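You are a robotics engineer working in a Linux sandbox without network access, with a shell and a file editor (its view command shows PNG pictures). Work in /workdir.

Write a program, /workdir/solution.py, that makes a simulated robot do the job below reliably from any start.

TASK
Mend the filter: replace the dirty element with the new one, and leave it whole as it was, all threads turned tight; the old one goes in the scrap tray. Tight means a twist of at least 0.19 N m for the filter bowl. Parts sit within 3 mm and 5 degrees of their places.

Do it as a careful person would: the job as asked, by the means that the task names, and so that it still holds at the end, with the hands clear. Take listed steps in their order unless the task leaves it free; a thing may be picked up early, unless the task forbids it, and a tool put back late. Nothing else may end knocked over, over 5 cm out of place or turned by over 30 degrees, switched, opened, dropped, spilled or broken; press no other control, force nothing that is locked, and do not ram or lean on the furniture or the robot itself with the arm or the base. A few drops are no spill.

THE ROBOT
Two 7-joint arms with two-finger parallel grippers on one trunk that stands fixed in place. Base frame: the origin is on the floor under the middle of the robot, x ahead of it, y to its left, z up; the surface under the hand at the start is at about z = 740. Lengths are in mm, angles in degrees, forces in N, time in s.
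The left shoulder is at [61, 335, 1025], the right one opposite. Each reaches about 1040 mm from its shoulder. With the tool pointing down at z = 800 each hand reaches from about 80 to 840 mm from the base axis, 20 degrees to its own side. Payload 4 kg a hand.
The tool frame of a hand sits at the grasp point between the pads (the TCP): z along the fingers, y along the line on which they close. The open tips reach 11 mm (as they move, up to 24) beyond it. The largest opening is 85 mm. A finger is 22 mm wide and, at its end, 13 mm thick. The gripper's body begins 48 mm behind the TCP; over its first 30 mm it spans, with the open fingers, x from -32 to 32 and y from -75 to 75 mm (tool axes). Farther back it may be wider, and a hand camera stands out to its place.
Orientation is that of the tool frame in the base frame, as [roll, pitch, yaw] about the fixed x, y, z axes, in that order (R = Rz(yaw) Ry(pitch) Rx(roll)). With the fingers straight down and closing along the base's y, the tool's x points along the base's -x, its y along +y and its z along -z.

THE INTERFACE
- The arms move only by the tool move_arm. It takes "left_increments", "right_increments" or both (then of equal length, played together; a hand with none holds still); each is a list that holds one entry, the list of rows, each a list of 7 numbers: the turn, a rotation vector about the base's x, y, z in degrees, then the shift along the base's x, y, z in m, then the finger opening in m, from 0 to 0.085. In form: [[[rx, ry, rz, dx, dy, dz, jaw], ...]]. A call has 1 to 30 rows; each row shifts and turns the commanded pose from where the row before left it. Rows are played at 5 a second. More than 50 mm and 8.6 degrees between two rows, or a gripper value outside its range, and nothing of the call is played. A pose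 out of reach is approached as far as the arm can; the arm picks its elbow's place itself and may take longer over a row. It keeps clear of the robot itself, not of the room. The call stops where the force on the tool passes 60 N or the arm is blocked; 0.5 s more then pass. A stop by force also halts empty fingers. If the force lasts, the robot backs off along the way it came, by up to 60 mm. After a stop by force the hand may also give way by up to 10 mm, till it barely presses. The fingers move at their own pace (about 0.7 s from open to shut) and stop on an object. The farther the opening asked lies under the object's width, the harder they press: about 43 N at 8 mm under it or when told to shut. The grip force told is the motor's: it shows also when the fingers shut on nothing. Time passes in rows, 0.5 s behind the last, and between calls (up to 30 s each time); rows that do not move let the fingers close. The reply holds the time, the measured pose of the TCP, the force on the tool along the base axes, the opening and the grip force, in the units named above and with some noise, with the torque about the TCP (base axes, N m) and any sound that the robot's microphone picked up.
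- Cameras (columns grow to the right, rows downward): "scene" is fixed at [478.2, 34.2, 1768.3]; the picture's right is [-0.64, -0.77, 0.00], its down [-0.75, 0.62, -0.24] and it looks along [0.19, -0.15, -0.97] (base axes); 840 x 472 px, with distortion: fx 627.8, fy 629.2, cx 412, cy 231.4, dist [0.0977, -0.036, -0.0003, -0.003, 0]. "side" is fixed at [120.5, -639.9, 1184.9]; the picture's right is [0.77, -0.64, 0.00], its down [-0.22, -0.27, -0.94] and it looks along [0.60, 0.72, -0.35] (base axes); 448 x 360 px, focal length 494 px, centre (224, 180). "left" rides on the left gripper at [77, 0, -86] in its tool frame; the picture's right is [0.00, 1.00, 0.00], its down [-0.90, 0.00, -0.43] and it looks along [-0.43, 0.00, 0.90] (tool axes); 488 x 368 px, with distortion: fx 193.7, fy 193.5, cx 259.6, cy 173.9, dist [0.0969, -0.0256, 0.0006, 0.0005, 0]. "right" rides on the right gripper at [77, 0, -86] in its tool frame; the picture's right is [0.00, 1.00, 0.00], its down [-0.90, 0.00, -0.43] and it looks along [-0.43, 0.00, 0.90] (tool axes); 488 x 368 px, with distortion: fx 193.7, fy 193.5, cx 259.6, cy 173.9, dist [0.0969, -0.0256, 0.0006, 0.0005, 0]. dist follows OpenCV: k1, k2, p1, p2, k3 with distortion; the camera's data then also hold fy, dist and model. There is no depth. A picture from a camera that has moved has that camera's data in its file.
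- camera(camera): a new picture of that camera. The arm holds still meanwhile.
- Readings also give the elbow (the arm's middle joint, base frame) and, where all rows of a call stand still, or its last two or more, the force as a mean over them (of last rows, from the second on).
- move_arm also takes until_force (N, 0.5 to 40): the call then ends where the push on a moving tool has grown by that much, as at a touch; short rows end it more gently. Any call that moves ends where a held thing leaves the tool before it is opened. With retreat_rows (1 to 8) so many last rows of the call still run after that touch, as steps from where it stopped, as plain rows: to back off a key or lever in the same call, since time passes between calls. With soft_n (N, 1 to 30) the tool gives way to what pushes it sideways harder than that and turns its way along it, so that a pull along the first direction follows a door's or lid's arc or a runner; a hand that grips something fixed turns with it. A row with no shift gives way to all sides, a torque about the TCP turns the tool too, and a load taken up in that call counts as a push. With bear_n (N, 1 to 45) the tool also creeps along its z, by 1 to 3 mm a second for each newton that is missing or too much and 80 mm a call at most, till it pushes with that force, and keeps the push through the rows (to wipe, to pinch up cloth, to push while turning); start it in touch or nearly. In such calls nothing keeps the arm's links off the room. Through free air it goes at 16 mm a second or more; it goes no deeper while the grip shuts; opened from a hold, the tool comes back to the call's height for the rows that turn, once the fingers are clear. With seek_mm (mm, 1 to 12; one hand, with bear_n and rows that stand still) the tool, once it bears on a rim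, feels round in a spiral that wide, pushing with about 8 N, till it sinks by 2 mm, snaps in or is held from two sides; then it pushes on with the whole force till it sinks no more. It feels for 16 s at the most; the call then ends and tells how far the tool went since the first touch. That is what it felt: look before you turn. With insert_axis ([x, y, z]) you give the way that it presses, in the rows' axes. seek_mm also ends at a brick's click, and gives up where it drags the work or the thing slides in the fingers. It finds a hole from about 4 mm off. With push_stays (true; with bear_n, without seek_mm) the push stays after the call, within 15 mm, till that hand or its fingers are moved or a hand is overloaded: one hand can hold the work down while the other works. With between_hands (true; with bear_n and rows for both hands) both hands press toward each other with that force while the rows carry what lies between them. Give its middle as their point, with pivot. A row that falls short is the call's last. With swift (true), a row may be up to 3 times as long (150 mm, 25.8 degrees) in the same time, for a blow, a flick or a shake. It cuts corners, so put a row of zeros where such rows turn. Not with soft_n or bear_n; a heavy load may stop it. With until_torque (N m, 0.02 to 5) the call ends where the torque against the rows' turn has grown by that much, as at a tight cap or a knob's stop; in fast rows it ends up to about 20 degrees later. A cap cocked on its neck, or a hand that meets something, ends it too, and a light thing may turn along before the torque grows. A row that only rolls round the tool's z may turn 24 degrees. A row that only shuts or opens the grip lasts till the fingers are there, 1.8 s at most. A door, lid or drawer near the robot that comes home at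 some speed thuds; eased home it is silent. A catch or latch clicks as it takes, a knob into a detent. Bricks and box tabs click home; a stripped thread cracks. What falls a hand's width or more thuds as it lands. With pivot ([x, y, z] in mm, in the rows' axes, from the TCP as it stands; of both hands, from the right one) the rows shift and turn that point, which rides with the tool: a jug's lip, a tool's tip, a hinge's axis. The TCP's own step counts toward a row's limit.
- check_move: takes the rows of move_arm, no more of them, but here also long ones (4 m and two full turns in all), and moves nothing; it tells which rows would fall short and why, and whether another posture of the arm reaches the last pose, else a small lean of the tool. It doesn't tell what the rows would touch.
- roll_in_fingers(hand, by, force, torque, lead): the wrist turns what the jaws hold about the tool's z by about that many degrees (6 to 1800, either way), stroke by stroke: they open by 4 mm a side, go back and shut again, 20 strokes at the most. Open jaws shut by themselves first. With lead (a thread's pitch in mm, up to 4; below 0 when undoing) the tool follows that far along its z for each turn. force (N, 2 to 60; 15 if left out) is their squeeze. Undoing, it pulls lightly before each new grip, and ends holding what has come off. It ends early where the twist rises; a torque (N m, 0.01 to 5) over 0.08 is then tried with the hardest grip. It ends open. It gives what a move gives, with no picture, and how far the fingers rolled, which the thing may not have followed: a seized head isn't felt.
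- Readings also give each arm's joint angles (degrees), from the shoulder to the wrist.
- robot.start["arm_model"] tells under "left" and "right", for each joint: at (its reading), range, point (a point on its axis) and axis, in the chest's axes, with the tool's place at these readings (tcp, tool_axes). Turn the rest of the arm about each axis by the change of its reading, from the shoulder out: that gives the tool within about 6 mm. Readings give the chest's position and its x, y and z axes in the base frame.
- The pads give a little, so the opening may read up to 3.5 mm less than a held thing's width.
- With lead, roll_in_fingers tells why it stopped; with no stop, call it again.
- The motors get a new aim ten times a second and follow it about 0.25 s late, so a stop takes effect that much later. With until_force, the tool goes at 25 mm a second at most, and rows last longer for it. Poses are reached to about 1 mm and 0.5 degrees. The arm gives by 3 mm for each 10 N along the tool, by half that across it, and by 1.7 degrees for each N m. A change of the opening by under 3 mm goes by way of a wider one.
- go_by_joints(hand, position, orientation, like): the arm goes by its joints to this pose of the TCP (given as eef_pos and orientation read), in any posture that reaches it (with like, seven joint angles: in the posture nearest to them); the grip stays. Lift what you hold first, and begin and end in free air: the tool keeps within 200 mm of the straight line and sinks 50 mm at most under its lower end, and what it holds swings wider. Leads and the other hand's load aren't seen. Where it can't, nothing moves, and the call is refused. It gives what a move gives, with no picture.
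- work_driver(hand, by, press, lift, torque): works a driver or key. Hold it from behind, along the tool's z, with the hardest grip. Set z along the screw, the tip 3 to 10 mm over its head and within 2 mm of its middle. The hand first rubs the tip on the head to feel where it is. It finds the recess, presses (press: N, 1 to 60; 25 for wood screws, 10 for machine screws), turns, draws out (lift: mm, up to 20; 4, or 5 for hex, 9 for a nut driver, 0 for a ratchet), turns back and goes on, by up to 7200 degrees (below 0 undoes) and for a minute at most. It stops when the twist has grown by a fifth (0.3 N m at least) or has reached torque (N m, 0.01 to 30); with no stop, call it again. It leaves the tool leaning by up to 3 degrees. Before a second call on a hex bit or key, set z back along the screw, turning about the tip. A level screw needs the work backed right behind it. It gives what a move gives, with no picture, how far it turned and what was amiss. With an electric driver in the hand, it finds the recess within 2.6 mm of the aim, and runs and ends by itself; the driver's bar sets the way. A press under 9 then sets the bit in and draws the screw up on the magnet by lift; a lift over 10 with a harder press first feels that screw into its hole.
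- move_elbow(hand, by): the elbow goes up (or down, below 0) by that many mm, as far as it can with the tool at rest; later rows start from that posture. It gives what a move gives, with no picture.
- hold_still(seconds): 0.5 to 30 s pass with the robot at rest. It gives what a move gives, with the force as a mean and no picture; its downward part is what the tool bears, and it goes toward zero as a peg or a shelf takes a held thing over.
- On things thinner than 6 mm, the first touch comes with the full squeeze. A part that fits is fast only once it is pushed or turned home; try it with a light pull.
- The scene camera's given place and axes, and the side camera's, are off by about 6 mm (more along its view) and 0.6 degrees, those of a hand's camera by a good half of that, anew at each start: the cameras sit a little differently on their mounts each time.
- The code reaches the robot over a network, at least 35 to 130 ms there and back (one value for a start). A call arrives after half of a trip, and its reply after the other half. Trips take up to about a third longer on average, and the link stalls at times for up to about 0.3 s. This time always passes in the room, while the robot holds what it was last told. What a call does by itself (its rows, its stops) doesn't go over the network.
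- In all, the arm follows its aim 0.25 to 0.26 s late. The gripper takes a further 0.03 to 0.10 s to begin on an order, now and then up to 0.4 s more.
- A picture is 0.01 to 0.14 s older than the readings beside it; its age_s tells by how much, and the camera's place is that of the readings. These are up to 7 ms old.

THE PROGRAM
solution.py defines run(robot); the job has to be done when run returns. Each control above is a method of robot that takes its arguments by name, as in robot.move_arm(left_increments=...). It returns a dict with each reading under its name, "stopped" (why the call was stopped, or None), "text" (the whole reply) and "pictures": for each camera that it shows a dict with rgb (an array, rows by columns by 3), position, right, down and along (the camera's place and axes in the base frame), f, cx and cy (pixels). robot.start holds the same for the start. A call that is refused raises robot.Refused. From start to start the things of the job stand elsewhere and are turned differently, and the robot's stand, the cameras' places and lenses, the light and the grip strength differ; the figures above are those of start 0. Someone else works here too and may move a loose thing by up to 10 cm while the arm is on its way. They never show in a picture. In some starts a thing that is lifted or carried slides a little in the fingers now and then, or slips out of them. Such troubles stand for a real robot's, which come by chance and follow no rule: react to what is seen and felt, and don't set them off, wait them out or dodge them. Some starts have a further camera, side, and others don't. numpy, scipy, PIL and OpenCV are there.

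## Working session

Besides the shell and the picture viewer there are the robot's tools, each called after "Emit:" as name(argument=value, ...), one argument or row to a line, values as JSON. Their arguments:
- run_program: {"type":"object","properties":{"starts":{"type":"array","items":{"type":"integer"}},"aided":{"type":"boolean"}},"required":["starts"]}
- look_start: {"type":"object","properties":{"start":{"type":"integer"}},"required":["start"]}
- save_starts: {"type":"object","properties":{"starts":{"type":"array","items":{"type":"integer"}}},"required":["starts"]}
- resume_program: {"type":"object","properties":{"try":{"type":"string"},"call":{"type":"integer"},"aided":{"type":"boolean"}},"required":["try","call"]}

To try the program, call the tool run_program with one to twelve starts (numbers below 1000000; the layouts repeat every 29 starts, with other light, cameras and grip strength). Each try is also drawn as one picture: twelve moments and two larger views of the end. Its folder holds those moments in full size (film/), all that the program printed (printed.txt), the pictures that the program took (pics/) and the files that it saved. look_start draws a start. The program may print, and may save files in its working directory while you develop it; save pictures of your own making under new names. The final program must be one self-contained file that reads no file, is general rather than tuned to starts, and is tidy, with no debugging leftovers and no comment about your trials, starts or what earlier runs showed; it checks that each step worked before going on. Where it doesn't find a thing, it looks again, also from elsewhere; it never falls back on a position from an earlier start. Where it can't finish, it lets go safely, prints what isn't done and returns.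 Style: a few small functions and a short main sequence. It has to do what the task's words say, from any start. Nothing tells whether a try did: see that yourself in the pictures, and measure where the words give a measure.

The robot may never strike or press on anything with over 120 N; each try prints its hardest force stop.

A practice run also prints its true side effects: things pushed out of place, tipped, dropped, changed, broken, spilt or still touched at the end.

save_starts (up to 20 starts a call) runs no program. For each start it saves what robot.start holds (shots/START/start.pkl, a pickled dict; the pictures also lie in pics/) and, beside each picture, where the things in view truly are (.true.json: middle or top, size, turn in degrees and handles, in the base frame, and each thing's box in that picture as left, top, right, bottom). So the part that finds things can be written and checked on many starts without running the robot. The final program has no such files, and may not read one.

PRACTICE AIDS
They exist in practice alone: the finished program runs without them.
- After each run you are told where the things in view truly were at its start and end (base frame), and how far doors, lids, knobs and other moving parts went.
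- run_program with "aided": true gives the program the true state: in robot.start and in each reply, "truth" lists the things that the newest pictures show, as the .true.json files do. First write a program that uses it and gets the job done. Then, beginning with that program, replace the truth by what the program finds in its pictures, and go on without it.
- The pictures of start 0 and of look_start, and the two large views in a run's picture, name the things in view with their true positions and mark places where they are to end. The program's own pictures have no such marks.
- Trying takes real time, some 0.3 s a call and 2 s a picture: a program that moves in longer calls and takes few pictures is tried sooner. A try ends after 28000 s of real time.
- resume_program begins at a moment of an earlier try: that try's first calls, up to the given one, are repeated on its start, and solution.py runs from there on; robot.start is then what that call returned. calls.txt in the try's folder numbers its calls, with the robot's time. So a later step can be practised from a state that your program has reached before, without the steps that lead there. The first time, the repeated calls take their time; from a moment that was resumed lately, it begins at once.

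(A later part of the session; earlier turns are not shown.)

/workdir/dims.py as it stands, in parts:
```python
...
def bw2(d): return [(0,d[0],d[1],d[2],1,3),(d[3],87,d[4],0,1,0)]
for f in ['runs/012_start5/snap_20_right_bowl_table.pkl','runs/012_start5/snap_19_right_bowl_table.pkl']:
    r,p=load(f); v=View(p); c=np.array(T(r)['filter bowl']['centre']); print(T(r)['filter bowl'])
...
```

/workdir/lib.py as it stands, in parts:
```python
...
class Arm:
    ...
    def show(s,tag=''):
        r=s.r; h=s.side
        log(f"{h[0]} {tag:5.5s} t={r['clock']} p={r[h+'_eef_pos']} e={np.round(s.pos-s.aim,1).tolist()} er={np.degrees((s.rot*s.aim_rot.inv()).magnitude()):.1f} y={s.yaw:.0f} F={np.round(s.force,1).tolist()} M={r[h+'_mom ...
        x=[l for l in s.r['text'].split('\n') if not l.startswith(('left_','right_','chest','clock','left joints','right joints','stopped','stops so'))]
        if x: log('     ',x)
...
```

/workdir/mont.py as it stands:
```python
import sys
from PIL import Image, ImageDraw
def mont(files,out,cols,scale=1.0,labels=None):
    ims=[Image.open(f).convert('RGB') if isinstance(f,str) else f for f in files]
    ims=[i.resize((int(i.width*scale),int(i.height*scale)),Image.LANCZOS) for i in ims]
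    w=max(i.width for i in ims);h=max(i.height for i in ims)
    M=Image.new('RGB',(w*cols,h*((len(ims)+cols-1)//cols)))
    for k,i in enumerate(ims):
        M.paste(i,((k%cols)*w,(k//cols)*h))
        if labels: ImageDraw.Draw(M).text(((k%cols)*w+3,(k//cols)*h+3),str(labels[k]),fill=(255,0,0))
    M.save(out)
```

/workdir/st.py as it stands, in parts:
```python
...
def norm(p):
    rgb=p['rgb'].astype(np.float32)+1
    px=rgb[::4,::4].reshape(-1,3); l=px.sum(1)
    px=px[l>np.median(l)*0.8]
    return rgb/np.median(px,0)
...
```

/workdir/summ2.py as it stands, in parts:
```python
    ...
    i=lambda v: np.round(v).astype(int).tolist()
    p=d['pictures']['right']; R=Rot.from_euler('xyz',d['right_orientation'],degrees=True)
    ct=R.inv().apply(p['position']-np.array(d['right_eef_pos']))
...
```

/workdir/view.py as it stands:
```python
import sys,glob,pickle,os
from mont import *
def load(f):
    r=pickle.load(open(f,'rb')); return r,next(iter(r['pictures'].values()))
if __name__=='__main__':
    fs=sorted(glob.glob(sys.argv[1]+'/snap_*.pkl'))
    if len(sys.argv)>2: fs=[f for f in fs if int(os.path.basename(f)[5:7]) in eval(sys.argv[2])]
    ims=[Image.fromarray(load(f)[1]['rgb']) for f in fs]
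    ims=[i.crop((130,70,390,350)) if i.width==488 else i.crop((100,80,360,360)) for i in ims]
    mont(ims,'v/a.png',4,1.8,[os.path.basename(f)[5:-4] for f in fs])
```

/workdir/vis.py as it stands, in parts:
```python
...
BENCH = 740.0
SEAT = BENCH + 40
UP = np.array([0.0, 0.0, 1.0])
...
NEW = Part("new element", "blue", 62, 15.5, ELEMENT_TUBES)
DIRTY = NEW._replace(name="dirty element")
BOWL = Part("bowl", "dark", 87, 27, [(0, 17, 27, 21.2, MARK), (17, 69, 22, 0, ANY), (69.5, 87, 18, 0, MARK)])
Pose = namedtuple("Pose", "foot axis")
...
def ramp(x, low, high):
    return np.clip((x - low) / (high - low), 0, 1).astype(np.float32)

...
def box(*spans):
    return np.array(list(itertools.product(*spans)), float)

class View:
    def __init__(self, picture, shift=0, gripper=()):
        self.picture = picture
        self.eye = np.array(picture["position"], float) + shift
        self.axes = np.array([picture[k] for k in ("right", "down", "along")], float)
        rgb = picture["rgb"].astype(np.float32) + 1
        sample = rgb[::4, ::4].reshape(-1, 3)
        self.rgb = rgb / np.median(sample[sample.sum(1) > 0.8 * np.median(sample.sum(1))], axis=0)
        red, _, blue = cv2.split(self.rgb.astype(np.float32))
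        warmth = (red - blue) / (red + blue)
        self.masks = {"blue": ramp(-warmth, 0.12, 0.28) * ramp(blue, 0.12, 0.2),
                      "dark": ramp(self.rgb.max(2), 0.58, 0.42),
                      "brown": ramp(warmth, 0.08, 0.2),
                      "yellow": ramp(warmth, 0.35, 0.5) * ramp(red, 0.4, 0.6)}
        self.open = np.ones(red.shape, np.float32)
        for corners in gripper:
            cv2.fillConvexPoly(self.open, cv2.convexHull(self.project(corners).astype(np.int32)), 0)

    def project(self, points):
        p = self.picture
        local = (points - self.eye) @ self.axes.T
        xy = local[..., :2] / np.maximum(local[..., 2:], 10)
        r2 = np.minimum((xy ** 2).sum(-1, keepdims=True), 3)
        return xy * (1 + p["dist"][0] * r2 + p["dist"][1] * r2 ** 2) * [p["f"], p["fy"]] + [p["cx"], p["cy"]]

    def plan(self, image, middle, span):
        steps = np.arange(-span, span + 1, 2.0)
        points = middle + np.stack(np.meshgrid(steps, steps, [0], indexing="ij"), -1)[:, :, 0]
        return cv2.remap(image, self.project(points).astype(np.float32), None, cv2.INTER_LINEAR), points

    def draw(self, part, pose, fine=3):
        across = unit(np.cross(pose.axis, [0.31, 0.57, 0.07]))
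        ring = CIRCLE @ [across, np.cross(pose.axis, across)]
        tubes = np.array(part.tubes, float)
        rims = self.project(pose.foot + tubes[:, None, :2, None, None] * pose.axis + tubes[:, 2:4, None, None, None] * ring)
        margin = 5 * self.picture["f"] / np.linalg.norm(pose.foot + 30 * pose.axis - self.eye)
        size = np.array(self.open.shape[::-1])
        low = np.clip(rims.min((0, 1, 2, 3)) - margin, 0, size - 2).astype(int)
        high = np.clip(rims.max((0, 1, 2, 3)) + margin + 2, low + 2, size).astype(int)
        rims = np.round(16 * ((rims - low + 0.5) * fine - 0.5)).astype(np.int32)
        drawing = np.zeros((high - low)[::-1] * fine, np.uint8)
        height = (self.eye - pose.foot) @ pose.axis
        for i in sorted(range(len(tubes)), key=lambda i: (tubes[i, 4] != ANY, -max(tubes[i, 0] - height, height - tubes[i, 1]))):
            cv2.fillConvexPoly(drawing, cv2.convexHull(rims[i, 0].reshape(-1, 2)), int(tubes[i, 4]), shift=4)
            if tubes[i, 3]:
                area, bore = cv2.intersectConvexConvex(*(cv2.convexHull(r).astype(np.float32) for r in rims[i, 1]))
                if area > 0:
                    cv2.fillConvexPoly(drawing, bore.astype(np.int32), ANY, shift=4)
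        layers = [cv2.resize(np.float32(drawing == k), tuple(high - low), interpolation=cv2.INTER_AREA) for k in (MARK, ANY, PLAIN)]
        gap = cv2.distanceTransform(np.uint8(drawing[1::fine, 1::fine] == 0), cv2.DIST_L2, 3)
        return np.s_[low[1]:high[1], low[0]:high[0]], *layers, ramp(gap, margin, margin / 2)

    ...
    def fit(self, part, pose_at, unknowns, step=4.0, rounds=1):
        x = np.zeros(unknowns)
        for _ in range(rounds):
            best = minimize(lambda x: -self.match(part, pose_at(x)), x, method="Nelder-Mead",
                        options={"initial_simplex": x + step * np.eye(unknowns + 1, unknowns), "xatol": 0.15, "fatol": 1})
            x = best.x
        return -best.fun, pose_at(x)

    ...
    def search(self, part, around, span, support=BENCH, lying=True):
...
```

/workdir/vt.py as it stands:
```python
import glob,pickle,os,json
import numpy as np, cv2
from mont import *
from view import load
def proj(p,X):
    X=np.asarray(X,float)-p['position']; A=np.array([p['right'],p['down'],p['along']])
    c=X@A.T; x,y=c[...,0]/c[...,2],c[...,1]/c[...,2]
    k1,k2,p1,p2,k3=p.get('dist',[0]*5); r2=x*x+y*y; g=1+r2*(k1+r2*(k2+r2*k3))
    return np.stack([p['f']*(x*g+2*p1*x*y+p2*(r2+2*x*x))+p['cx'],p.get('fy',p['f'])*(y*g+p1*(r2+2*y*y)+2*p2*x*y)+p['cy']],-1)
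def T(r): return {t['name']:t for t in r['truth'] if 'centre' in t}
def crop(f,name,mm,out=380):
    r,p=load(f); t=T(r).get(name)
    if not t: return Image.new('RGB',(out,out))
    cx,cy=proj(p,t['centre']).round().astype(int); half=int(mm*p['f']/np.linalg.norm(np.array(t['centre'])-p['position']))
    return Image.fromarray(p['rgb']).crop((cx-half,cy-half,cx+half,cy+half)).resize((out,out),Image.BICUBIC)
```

View /workdir/v/a.png

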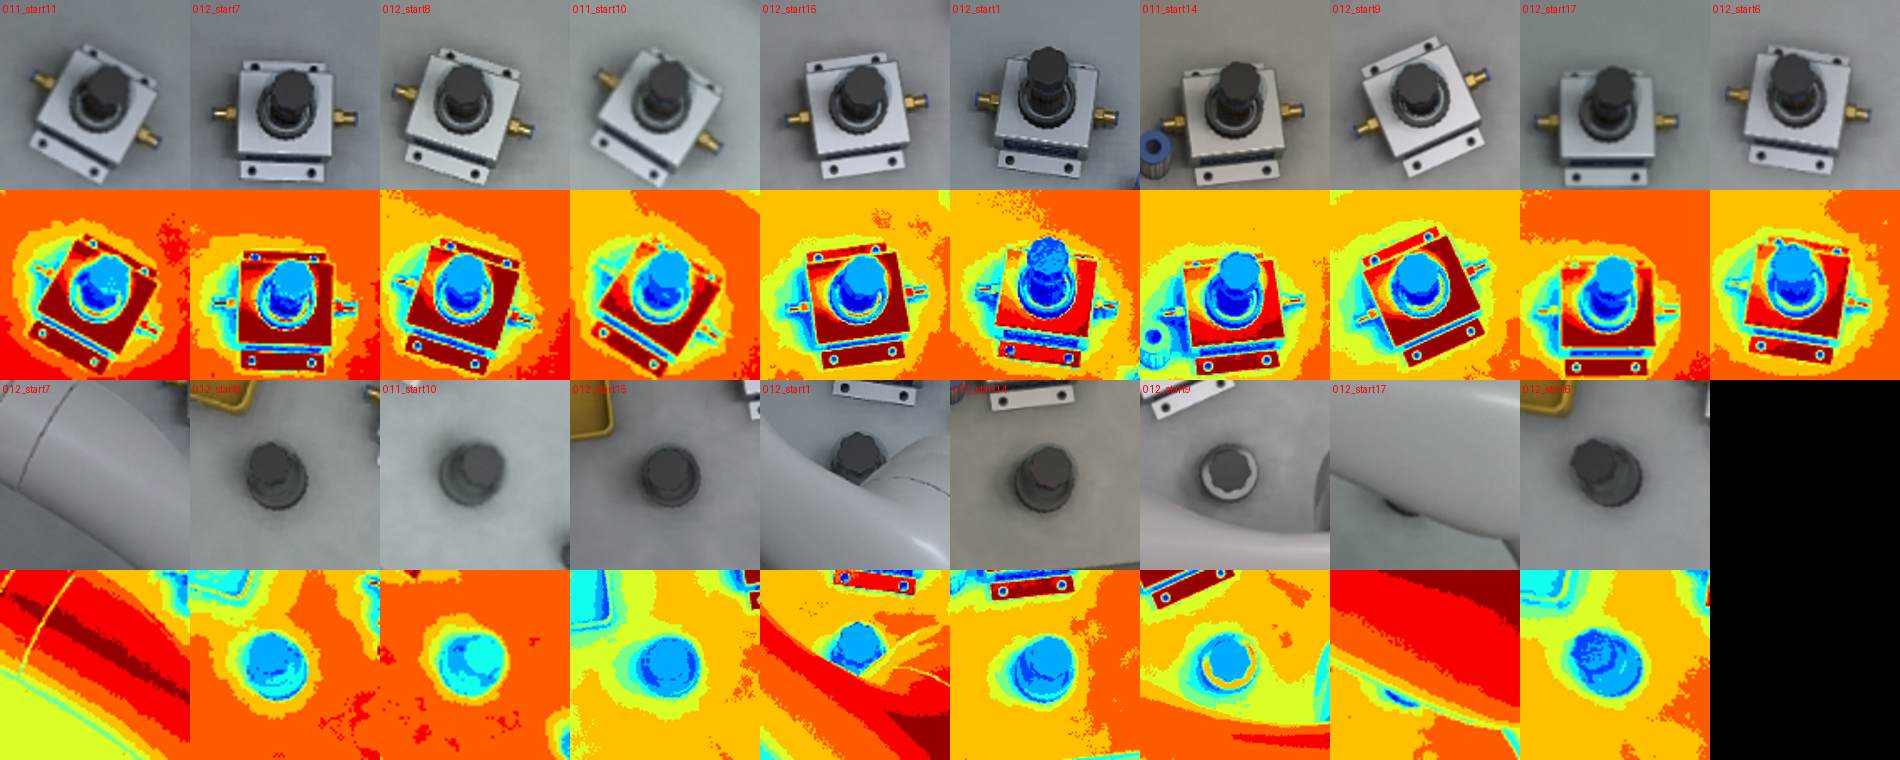

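```bash
cd /workdir && python - <<'E'
import re
s=open('vis.py').read()
a=s.index('    def __init__(self, picture'); b=s.index('    def project')
s=s[:a]+'''    def __init__(self, picture, around, shift=0, gripper=()):
        self.picture = picture
        self.eye = np.array(picture["position"], float) + shift
        self.axes = np.array([picture[k] for k in ("right", "down", "along")], float)
        rgb = picture["rgb"].astype(np.float32) + 1
        self.open = np.ones(rgb.shape[:2], np.float32)
        for corners in gripper:
            cv2.fillConvexPoly(self.open, cv2.convexHull(self.project(corners).astype(np.int32)), 0)
        bench = self.plan(rgb * self.open[..., None], np.array([*around[:2], BENCH]), 180)[0].reshape(-1, 3)
        bench = bench[bench.min(1) > np.maximum(0.6 * bench.max(1), 30)]
        self.rgb = rgb = rgb / np.median(bench, axis=0)
        red, _, blue = cv2.split(rgb)
        warmth = (red - blue) / (red + blue)
        self.masks = {"blue": ramp(-warmth, 0.12, 0.28) * ramp(blue, 0.12, 0.2),
                      "dark": ramp(rgb.max(2), *(DH if gripper else DS)),
                      "brown": ramp(warmth, 0.08, 0.2),
                      "yellow": ramp(warmth, 0.25, 0.4) * ramp(red, 0.4, 0.6)}

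'''+s[b:]
s=s.replace('margin = 5 *','margin = 0.55 * part.radius *').replace('class View:','DS=(.72,.55);DH=(.58,.42)\nclass View:')
s+='''
def brass(view, pose):
    image, _ = view.plan(view.masks["yellow"], pose.foot - 20 * UP, 64)
    image = cv2.blur(image, (5, 5))
    return np.minimum(image, image[::-1, ::-1])[np.hypot(*np.mgrid[-64:65:2, -64:65:2]) > 44].max()
'''
open('vis.py','w').write(s)
E
cat > ts1.py <<'E'
from vt import *
from vis import *
import time,sys
def cen(part,p): return p.foot+p.axis*part.length/2
items=[]
for f in sorted(glob.glob('runs/01[12]*/snap_01_scene_parked.pkl')):
    r,p=load(f); items.append((f.split('/')[1],p,T(r)))
for n in range(40):
    r=pickle.load(open(f'shots/{n}/start.pkl','rb')); t={t['name']:t for t in json.load(open(f'shots/{n}/pics/000_scene.true.json'))['things'] if 'centre' in t}
    if 'filter bowl' in t and 'new element' in t: items.append((str(n),r['pictures']['scene'],t))
for name,p,t in items:
    v=View(p,[600,0]); t0=time.time(); out=name
    for part,key,kw in ((BOWL,'filter bowl',dict(around=[600,0],span=350,support=SEAT,lying=False)),(NEW,'new element',dict(around=t['filter bowl']['centre'],span=400))):
        c=np.array(t[key]['centre']); F=v.search(part,**kw)
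        if part is BOWL: F=sorted([(s*ramp(brass(v,q),0,.3),q) for s,q in F],key=lambda f:-f[0])
        good=[(s,q) for s,q in F if np.linalg.norm((cen(part,q)-c)[:2])<22 and q.axis[2]>.5]; bad=[(s,q) for s,q in F if not(np.linalg.norm((cen(part,q)-c)[:2])<22 and q.axis[2]>.5)]
        out+=f" | {good[0][0]:.2f}"+(f" {brass(v,good[0][1]):.2f}" if part is BOWL else '') if good else ' | MISS'
        out+=f" bad {bad[0][0]:.2f}"+(f" {(cen(part,bad[0][1])-c)[:2].round(0)}" if bad[0][0]>.55 or (part is BOWL and bad[0][0]>.3) else '')
    print(out)
E
python ts1.py
```

```text
011_start10 | 0.84 0.34 bad 0.00 | 0.81 bad 0.46
011_start11 | 0.82 0.41 bad 0.00 | 0.72 bad 0.44
011_start14 | 0.90 0.52 bad 0.00 | 0.83 bad 0.45
011_start16 | 0.89 0.56 bad 0.00 | 0.82 bad 0.53
011_start21 | 0.91 0.69 bad 0.00 | 0.86 bad 0.51
011_start3 | 0.91 0.50 bad 0.00 | 0.81 bad 0.50
012_start1 | 0.91 0.47 bad 0.00 | 0.87 bad 0.54
012_start11 | 0.82 0.41 bad 0.00 | 0.71 bad 0.41
012_start12 | 0.89 0.41 bad 0.00 | 0.83 bad 0.47
012_start13 | 0.91 0.48 bad 0.00 | 0.84 bad 0.46
012_start15 | 0.86 0.47 bad 0.00 | 0.85 bad 0.69 [337. 133.]
012_start17 | 0.85 0.52 bad 0.00 | 0.82 bad 0.41
012_start2 | 0.91 0.69 bad 0.00 | 0.87 bad 0.54
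012_start5 | 0.89 0.59 bad 0.00 | 0.83 bad 0.49
012_start6 | 0.89 0.47 bad 0.00 | 0.84 bad 0.47
012_start7 | 0.88 0.51 bad 0.00 | 0.82 bad 0.40
012_start8 | 0.86 0.50 bad 0.00 | 0.83 bad 0.48
012_start9 | 0.87 0.54 bad 0.37 [116. 219.] | 0.84 bad 0.44
0 | 0.87 0.57 bad 0.00 | 0.88 bad 0.48
1 | 0.89 0.50 bad 0.00 | 0.87 bad 0.54
2 | 0.91 0.71 bad 0.51 [-30. 269.] | 0.87 bad 0.55
3 | 0.89 0.50 bad 0.00 | 0.82 bad 0.50
4 | 0.91 0.63 bad 0.00 | 0.87 bad 0.53
5 | 0.89 0.63 bad 0.00 | 0.82 bad 0.49
6 | 0.89 0.53 bad 0.00 | 0.86 bad 0.48
7 | 0.89 0.47 bad 0.48 [-47. 247.] | 0.84 bad 0.40
8 | 0.86 0.50 bad 0.29 | 0.83 bad 0.48
9 | 0.85 0.50 bad 0.00 | 0.84 bad 0.44
10 | 0.85 0.36 bad 0.51 [-40. 252.] | 0.82 bad 0.46
11 | 0.80 0.41 bad 0.51 [-37. 216.] | 0.77 bad 0.46
12 | 0.88 0.46 bad 0.00 | 0.63 bad 0.51
13 | 0.90 0.51 bad 0.52 [-50. 266.] | 0.84 bad 0.47
14 | 0.89 0.52 bad 0.00 | 0.83 bad 0.47
15 | 0.84 0.45 bad 0.00 | 0.85 bad 0.69 [337. 133.]
16 | 0.89 0.55 bad 0.00 | 0.82 bad 0.53
17 | 0.86 0.55 bad 0.02 | 0.81 bad 0.39
18 | 0.90 0.54 bad 0.00 | 0.83 bad 0.57 [ 17. -47.]
19 | 0.90 0.48 bad 0.28 | 0.80 bad 0.47
20 | 0.01 0.00 bad 0.00 | 0.86 bad 0.59 [-46.  51.]
21 | 0.91 0.74 bad 0.54 [ -3. 325.] | 0.85 bad 0.51
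22 | 0.91 0.56 bad 0.00 | 0.83 bad 0.49
23 | 0.90 0.63 bad 0.00 | 0.46 bad 0.51
24 | 0.83 0.70 bad 0.00 | 0.83 bad 0.51
25 | 0.88 0.50 bad 0.00 | 0.82 bad 0.42
26 | 0.00 0.00 bad 0.47 [ 12. 256.] | 0.86 bad 0.48
27 | 0.92 0.62 bad 0.00 | 0.86 bad 0.48
28 | 0.85 0.34 bad 0.00 | 0.82 bad 0.36
29 | 0.85 0.60 bad 0.00 | 0.84 bad 0.45
30 | 0.84 0.36 bad 0.00 | 0.81 bad 0.44
31 | 0.89 0.67 bad 0.00 | 0.84 bad 0.58 [289. 263.]
32 | 0.78 0.42 bad 0.00 | 0.77 bad 0.41
33 | 0.88 0.61 bad 0.00 | 0.83 bad 0.47
34 | 0.89 0.56 bad 0.00 | 0.83 bad 0.57 [377. 135.]
35 | 0.91 0.43 bad 0.00 | 0.82 bad 0.53
36 | 0.85 0.53 bad 0.47 [-15. 266.] | 0.10 bad 0.23
37 | 0.88 0.59 bad 0.00 | 0.85 bad 0.49
38 | 0.56 0.19 bad 0.12 | 0.86 bad 0.58 [ 14. -58.]
39 | 0.73 0.32 bad 0.00 | 0.84 bad 0.58 [469. 560.]
```

```bash
cd /workdir && cat > th.py <<'E'
from vt import *
import vis
from vis import *
def tool(r,side):
    return np.array(r[side+'_eef_pos'],float),Rotation.from_euler('xyz',r[side+'_orientation'],degrees=True),r[side+'_grip_width']
def boxes(w):
    out=[box((-36,36),(-45,45),(-75,-44))]
    for s in (1,-1):
        out+=[box((-14,14),(s*(w/2-2),s*(w/2+20)),(-25,27-w*w/600)),box((-22,22),(s*(w/2+2),s*80),(-60,-6))]
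    return out
def hview(f,shift=np.zeros(3),around=None):
    r,p=load(f); side=next(iter(r['pictures'])); pos,R,w=tool(r,side)
    return r,View(p,pos if around is None else around,R.apply(shift),[pos+R.apply(b) for b in boxes(w)]),pos,R
def overlay(v,part,pose,K=3,out=330,mask=False):
    win,mark,*_=v.draw(part,pose)
    m=np.zeros(v.open.shape,np.float32); m[win]=mark
    im=v.picture['rgb'].copy() if not mask else np.dstack([np.uint8(v.masks[part.colour]*160)]*3)
    im[v.open==0,1]//=3; im[v.open==0,0]=np.maximum(im[v.open==0,0],70)
    cy,cx=(win[0].start+win[0].stop)//2,(win[1].start+win[1].stop)//2; h=max(win[0].stop-win[0].start,win[1].stop-win[1].start)//2+12
    g=lambda a:np.array(Image.fromarray(a).crop((cx-h,cy-h,cx+h,cy+h)).resize((out,out),Image.BICUBIC))
    im=g(im); e=cv2.morphologyEx(np.uint8(g(m)>.5),cv2.MORPH_GRADIENT,np.ones((2,2),np.uint8))>0
    im[e]=(255,200,0); return Image.fromarray(im)
if __name__=='__main__':
  import sys
  ims=[];lab=[]
  for run in sorted(glob.glob('runs/01[12]*')):
    out=run[5:]
    for tag,part,key in (('knob',BOWL,'filter bowl'),('dirty',DIRTY,'dirty element'),('new',NEW,'new element'),('seated',NEW,'new element'),('bowl_table',BOWL,'filter bowl')):
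        fs=sorted(glob.glob(f'{run}/snap_*t_{tag}.pkl'))
        if not fs: continue
        r,v,pos,R=hview(fs[-1]); t=T(r).get(key)
        if not t or t['tilt']>5: continue
        foot=np.array([*t['centre'][:2],t['foot_top_z'][0]])
        s,q=v.fit(part,lambda x:Pose(foot+x,UP),3,3,2)
        out+=f" |{os.path.basename(fs[-1])[8]} {s:.2f} {R.inv().apply(q.foot-foot).round(1)}".replace('  ',' ')
        if run[5:] in('012_start1','011_start14','012_start17'): ims.append(overlay(v,part,q)); lab.append(tag)
    print(out)
  mont(ims,'v/a.png',5,1,lab)
E
python th.py
```

```text
Traceback (most recent call last):
  File "/workdir/th.py", line 31, in <module>
    r,v,pos,R=hview(fs[-1]); t=T(r).get(key)
              ~~~~~^^^^^^^^
  File "/workdir/th.py", line 12, in hview
    r,p=load(f); side=next(iter(r['pictures'])); pos,R,w=tool(r,side)
                                                         ~~~~^^^^^^^^
  File "/workdir/th.py", line 5, in tool
    return np.array(r[side+'_eef_pos'],float),Rotation.from_euler('xyz',r[side+'_orientation'],degrees=True),r[side+'_grip_width']
                    ~^^^^^^^^^^^^^^^^^
KeyError: 'right_eef_pos'
```

View /workdir/v/a.png

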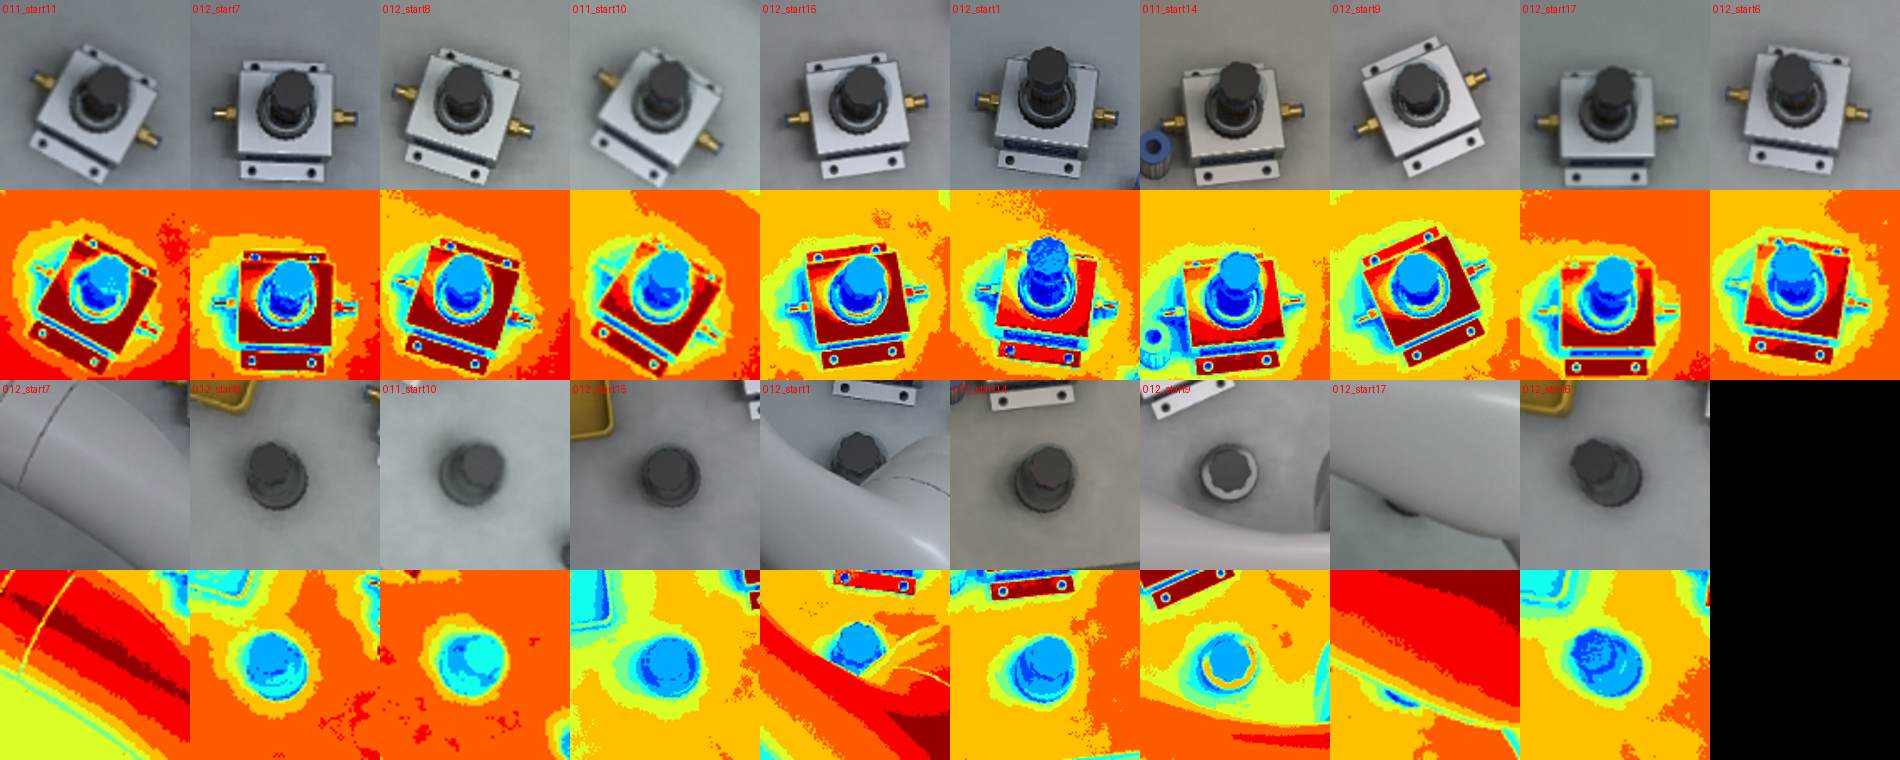

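```bash
cd /workdir && python - <<'E'
from vt import *
r,p=load('runs/012_start1/snap_03_right_knob.pkl'); print(r.keys(), r['text'][:600])
from scipy.spatial.transform import Rotation
for n in (0,1,5,9):
  r=pickle.load(open(f'shots/{n}/start.pkl','rb'))
  for side in ('left','right'):
    p=r['pictures'][side]; R=Rotation.from_euler('xyz',r[side+'_orientation'],degrees=True)
    print(R.inv().apply(np.array(p['position'])-r[side+'_eef_pos']).round(1),R.inv().apply(p['along']).round(4),R.inv().apply(p['right']).round(4),p['cx'],p['cy'],p['f'])
E
```

```text
dict_keys(['stopped', 'text', 'taken', 'truth', 'pictures']) taken
[ 77.4   0.1 -87.2] [-4.303e-01 -7.000e-04  9.027e-01] [-2.e-04  1.e+00  6.e-04] 259.6 173.9 193.7
[ 77.5  -0.2 -86.6] [-4.310e-01  4.000e-04  9.023e-01] [0.0011 1.     0.    ] 259.6 173.9 193.7
[ 77.2   0.6 -86.8] [-0.4306 -0.0012  0.9026] [7.0e-04 1.0e+00 1.7e-03] 259.6 173.9 193.7
[ 77.    0.7 -86.5] [-4.306e-01 -7.000e-04  9.025e-01] [8.0e-04 1.0e+00 1.2e-03] 259.6 173.9 193.7
[ 76.7  -0.5 -86.7] [-4.320e-01  2.000e-04  9.018e-01] [ 2.e-04  1.e+00 -2.e-04] 259.6 173.9 193.7
[ 76.8  -0.4 -86.2] [-0.432   0.001   0.9019] [-2.0e-04  1.0e+00 -1.2e-03] 259.6 173.9 193.7
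[ 76.3  -0.1 -86.5] [-0.4301  0.002   0.9028] [ 0.0015  1.     -0.0015] 259.6 173.9 193.7
[ 76.6   0.6 -86.5] [-0.4307  0.0021  0.9025] [ 0.0013  1.     -0.0017] 259.6 173.9 193.7
```

```bash
cd /workdir && python - <<'E'
s=open('th.py').read()
a=s.index('def tool'); b=s.index('def boxes')
s=s[:a]+'''def tool(f,p):
    C=np.array([[0,1,0],[-.9024,0,-.431],[-.431,0,.9024]])
    R=Rotation.from_matrix(np.array([p['right'],p['down'],p['along']]).T@C)
    tag=os.path.basename(f)[:-4].split('_',3)[3]
    w=85
    if tag in('bowl_up','bowl_carried','bowl_down','bowl_up2','bowl_carried2','bowl_on','bowl_grip'): w=51
    if tag in('dirty_up','dirty_carried','new_grip','new_up','new_carried','new_in'): w=30.5
    if tag in('seated','in_tray'): w=55
    return np.array(p['position'])-R.apply([76.9,0,-86.6]),R,w
'''+s[b:]
s=s.replace('tool(r,side)','tool(f,p)')
open('th.py','w').write(s)
E
python th.py
```

```text
011_start10 |r 0.85 [ 6.7 -4. -0.7] |r 0.81 [ 6.1 -4.6 -0.5] |r 0.84 [ 5.1 -4.2 0.2] |r 0.82 [ 5.1 -4.  0.8] |r 0.85 [ 7. -3.9 -0.9]
011_start11 |l 0.83 [-1.4 2.4 2. ]
011_start14 |l 0.90 [ 4.5 -0.7 -2. ] |l 0.83 [ 4.3 -1.2 -2. ] |l 0.87 [ 4.2 -1.5 -3.1] |l 0.84 [ 4.3 -1.1 -1.7] |l 0.80 [ 4.6 -0.6 -1.6]
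011_start16 |l 0.91 [-5.2 -0.2 10.3] |l 0.83 [-4.6 -0.4 10.2] |r 0.90 [-3.3 -3.6 -1.9] |r 0.82 [-4.5 -3.2 0.3] |l 0.80 [-5.6 0.8 10.4]
011_start21 |r 0.87 [-4.6 -1.4 9.4] |r 0.81 [-4. -1.7 8.2] |r 0.94 [-5.5 -1.9 9.6] |r 0.81 [-4.5 -1.4 9.3] |r 0.87 [-3.2 -0.8 8.5]
011_start3 |l 0.83 [-0.3 -1.1 0.2] |l 0.83 [-0.1 -1.2 -0.1] |l 0.82 [-0.5 -2.2 -0.1] |l 0.83 [-1.2 -1.7 1.3] |l 0.80 [-0.2 -1.  1.4]
012_start1 |r 0.87 [ 2.9 -1.2 -2. ] |r 0.81 [ 2.3 -1.3 -2.5] |r 0.94 [ 0.5 -1.8 -0.5] |r 0.82 [ 1.5 -1.5 -0.1] |r 0.81 [ 2.2 -1.1 -1.6]
012_start11 |l 0.84 [-1.8 2.3 2.5] |l 0.83 [-0.9 1.5 0.9] |l 0.94 [-1.7 0.8 2.4] |l 0.83 [-1.8 1.6 2.8] |l 0.78 [-2.2 2.6 3.8]
012_start12 |r 0.86 [-1.4 -0.  1.1] |l 0.81 [-1.  1.8 2.8] |r 0.92 [-3.7 -0.6 3.4] |r 0.83 [-4.3 -0.5 4.3] |r 0.81 [-2.4 -0.1 2.6]
012_start13 |r 0.87 [ 2. -3.7 1.4] |r 0.80 [ 3.2 -4. -1.4] |r 0.91 [ 1.9 -4.4 0.5] |r 0.82 [ 0.9 -3.9 1.5] |r 0.84 [ 2.4 -2.8 0.5]
012_start15 |l 0.84 [-2.6 -1.5 8.6] |l 0.82 [-2.4 -1.4 8.2] |l 0.91 [-3. -1.9 8.4] |l 0.80 [-3.5 -1.5 10.3] |l 0.82 [-3.3 -1.2 9.4]
012_start17 |r 0.87 [ 0.3 -1.7 -0.8] |r 0.81 [-0.7 -1.9 0.2] |r 0.95 [-1.2 -1.7 0.9] |r 0.83 [-2. -2.1 1.4] |r 0.87 [ 0.6 -1.5 -0.8]
012_start2 |r 0.82 [ 4.9 1.6 -3. ] |r 0.81 [ 5.6 1.1 -4.8] |r 0.95 [ 3.7 1.9 -2.6] |r 0.83 [ 3.5 1.3 -2.6] |r 0.86 [ 5.4 2.3 -3.1]
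012_start5 |r 0.88 [0. 1.5 0.2] |r 0.80 [-0.3 1.6 -0. ] |r 0.89 [-1.3 1.5 0.5] |r 0.82 [-1.4 1.4 1.3]
012_start6 |l 0.84 [ 2.2 1.9 -0.7] |l 0.82 [ 2.4 1.4 -0.4] |l 0.95 [1.6 1.1 0.5] |l 0.83 [ 2.  1.5 -0.1] |l 0.80 [1.9 1.8 1.3]
012_start7 |r 0.86 [ 0.1 0.6 -3.6] |r 0.80 [ 0.8 0.7 -5.5] |r 0.94 [-0.2 1.3 -4.1] |r 0.82 [-0.  0.6 -3.5] |r 0.82 [-0.1 0.6 -3.3]
012_start8 |l 0.83 [-6.9 -1.2 8.2] |l 0.83 [-5.7 -1.4 6.4] |l 0.92 [-6.8 -1.2 7.4] |l 0.84 [-7.2 -1.3 9.1] |l 0.80 [-6.6 -0.6 9.1]
012_start9 |r 0.89 [-5.1 2.8 7.9] |r 0.81 [-4.8 2.1 7.3] |r 0.94 [-6.5 2.1 8.5] |r 0.82 [-6.6 2.3 9.8] |r 0.84 [-5.6 2.6 9. ]
```

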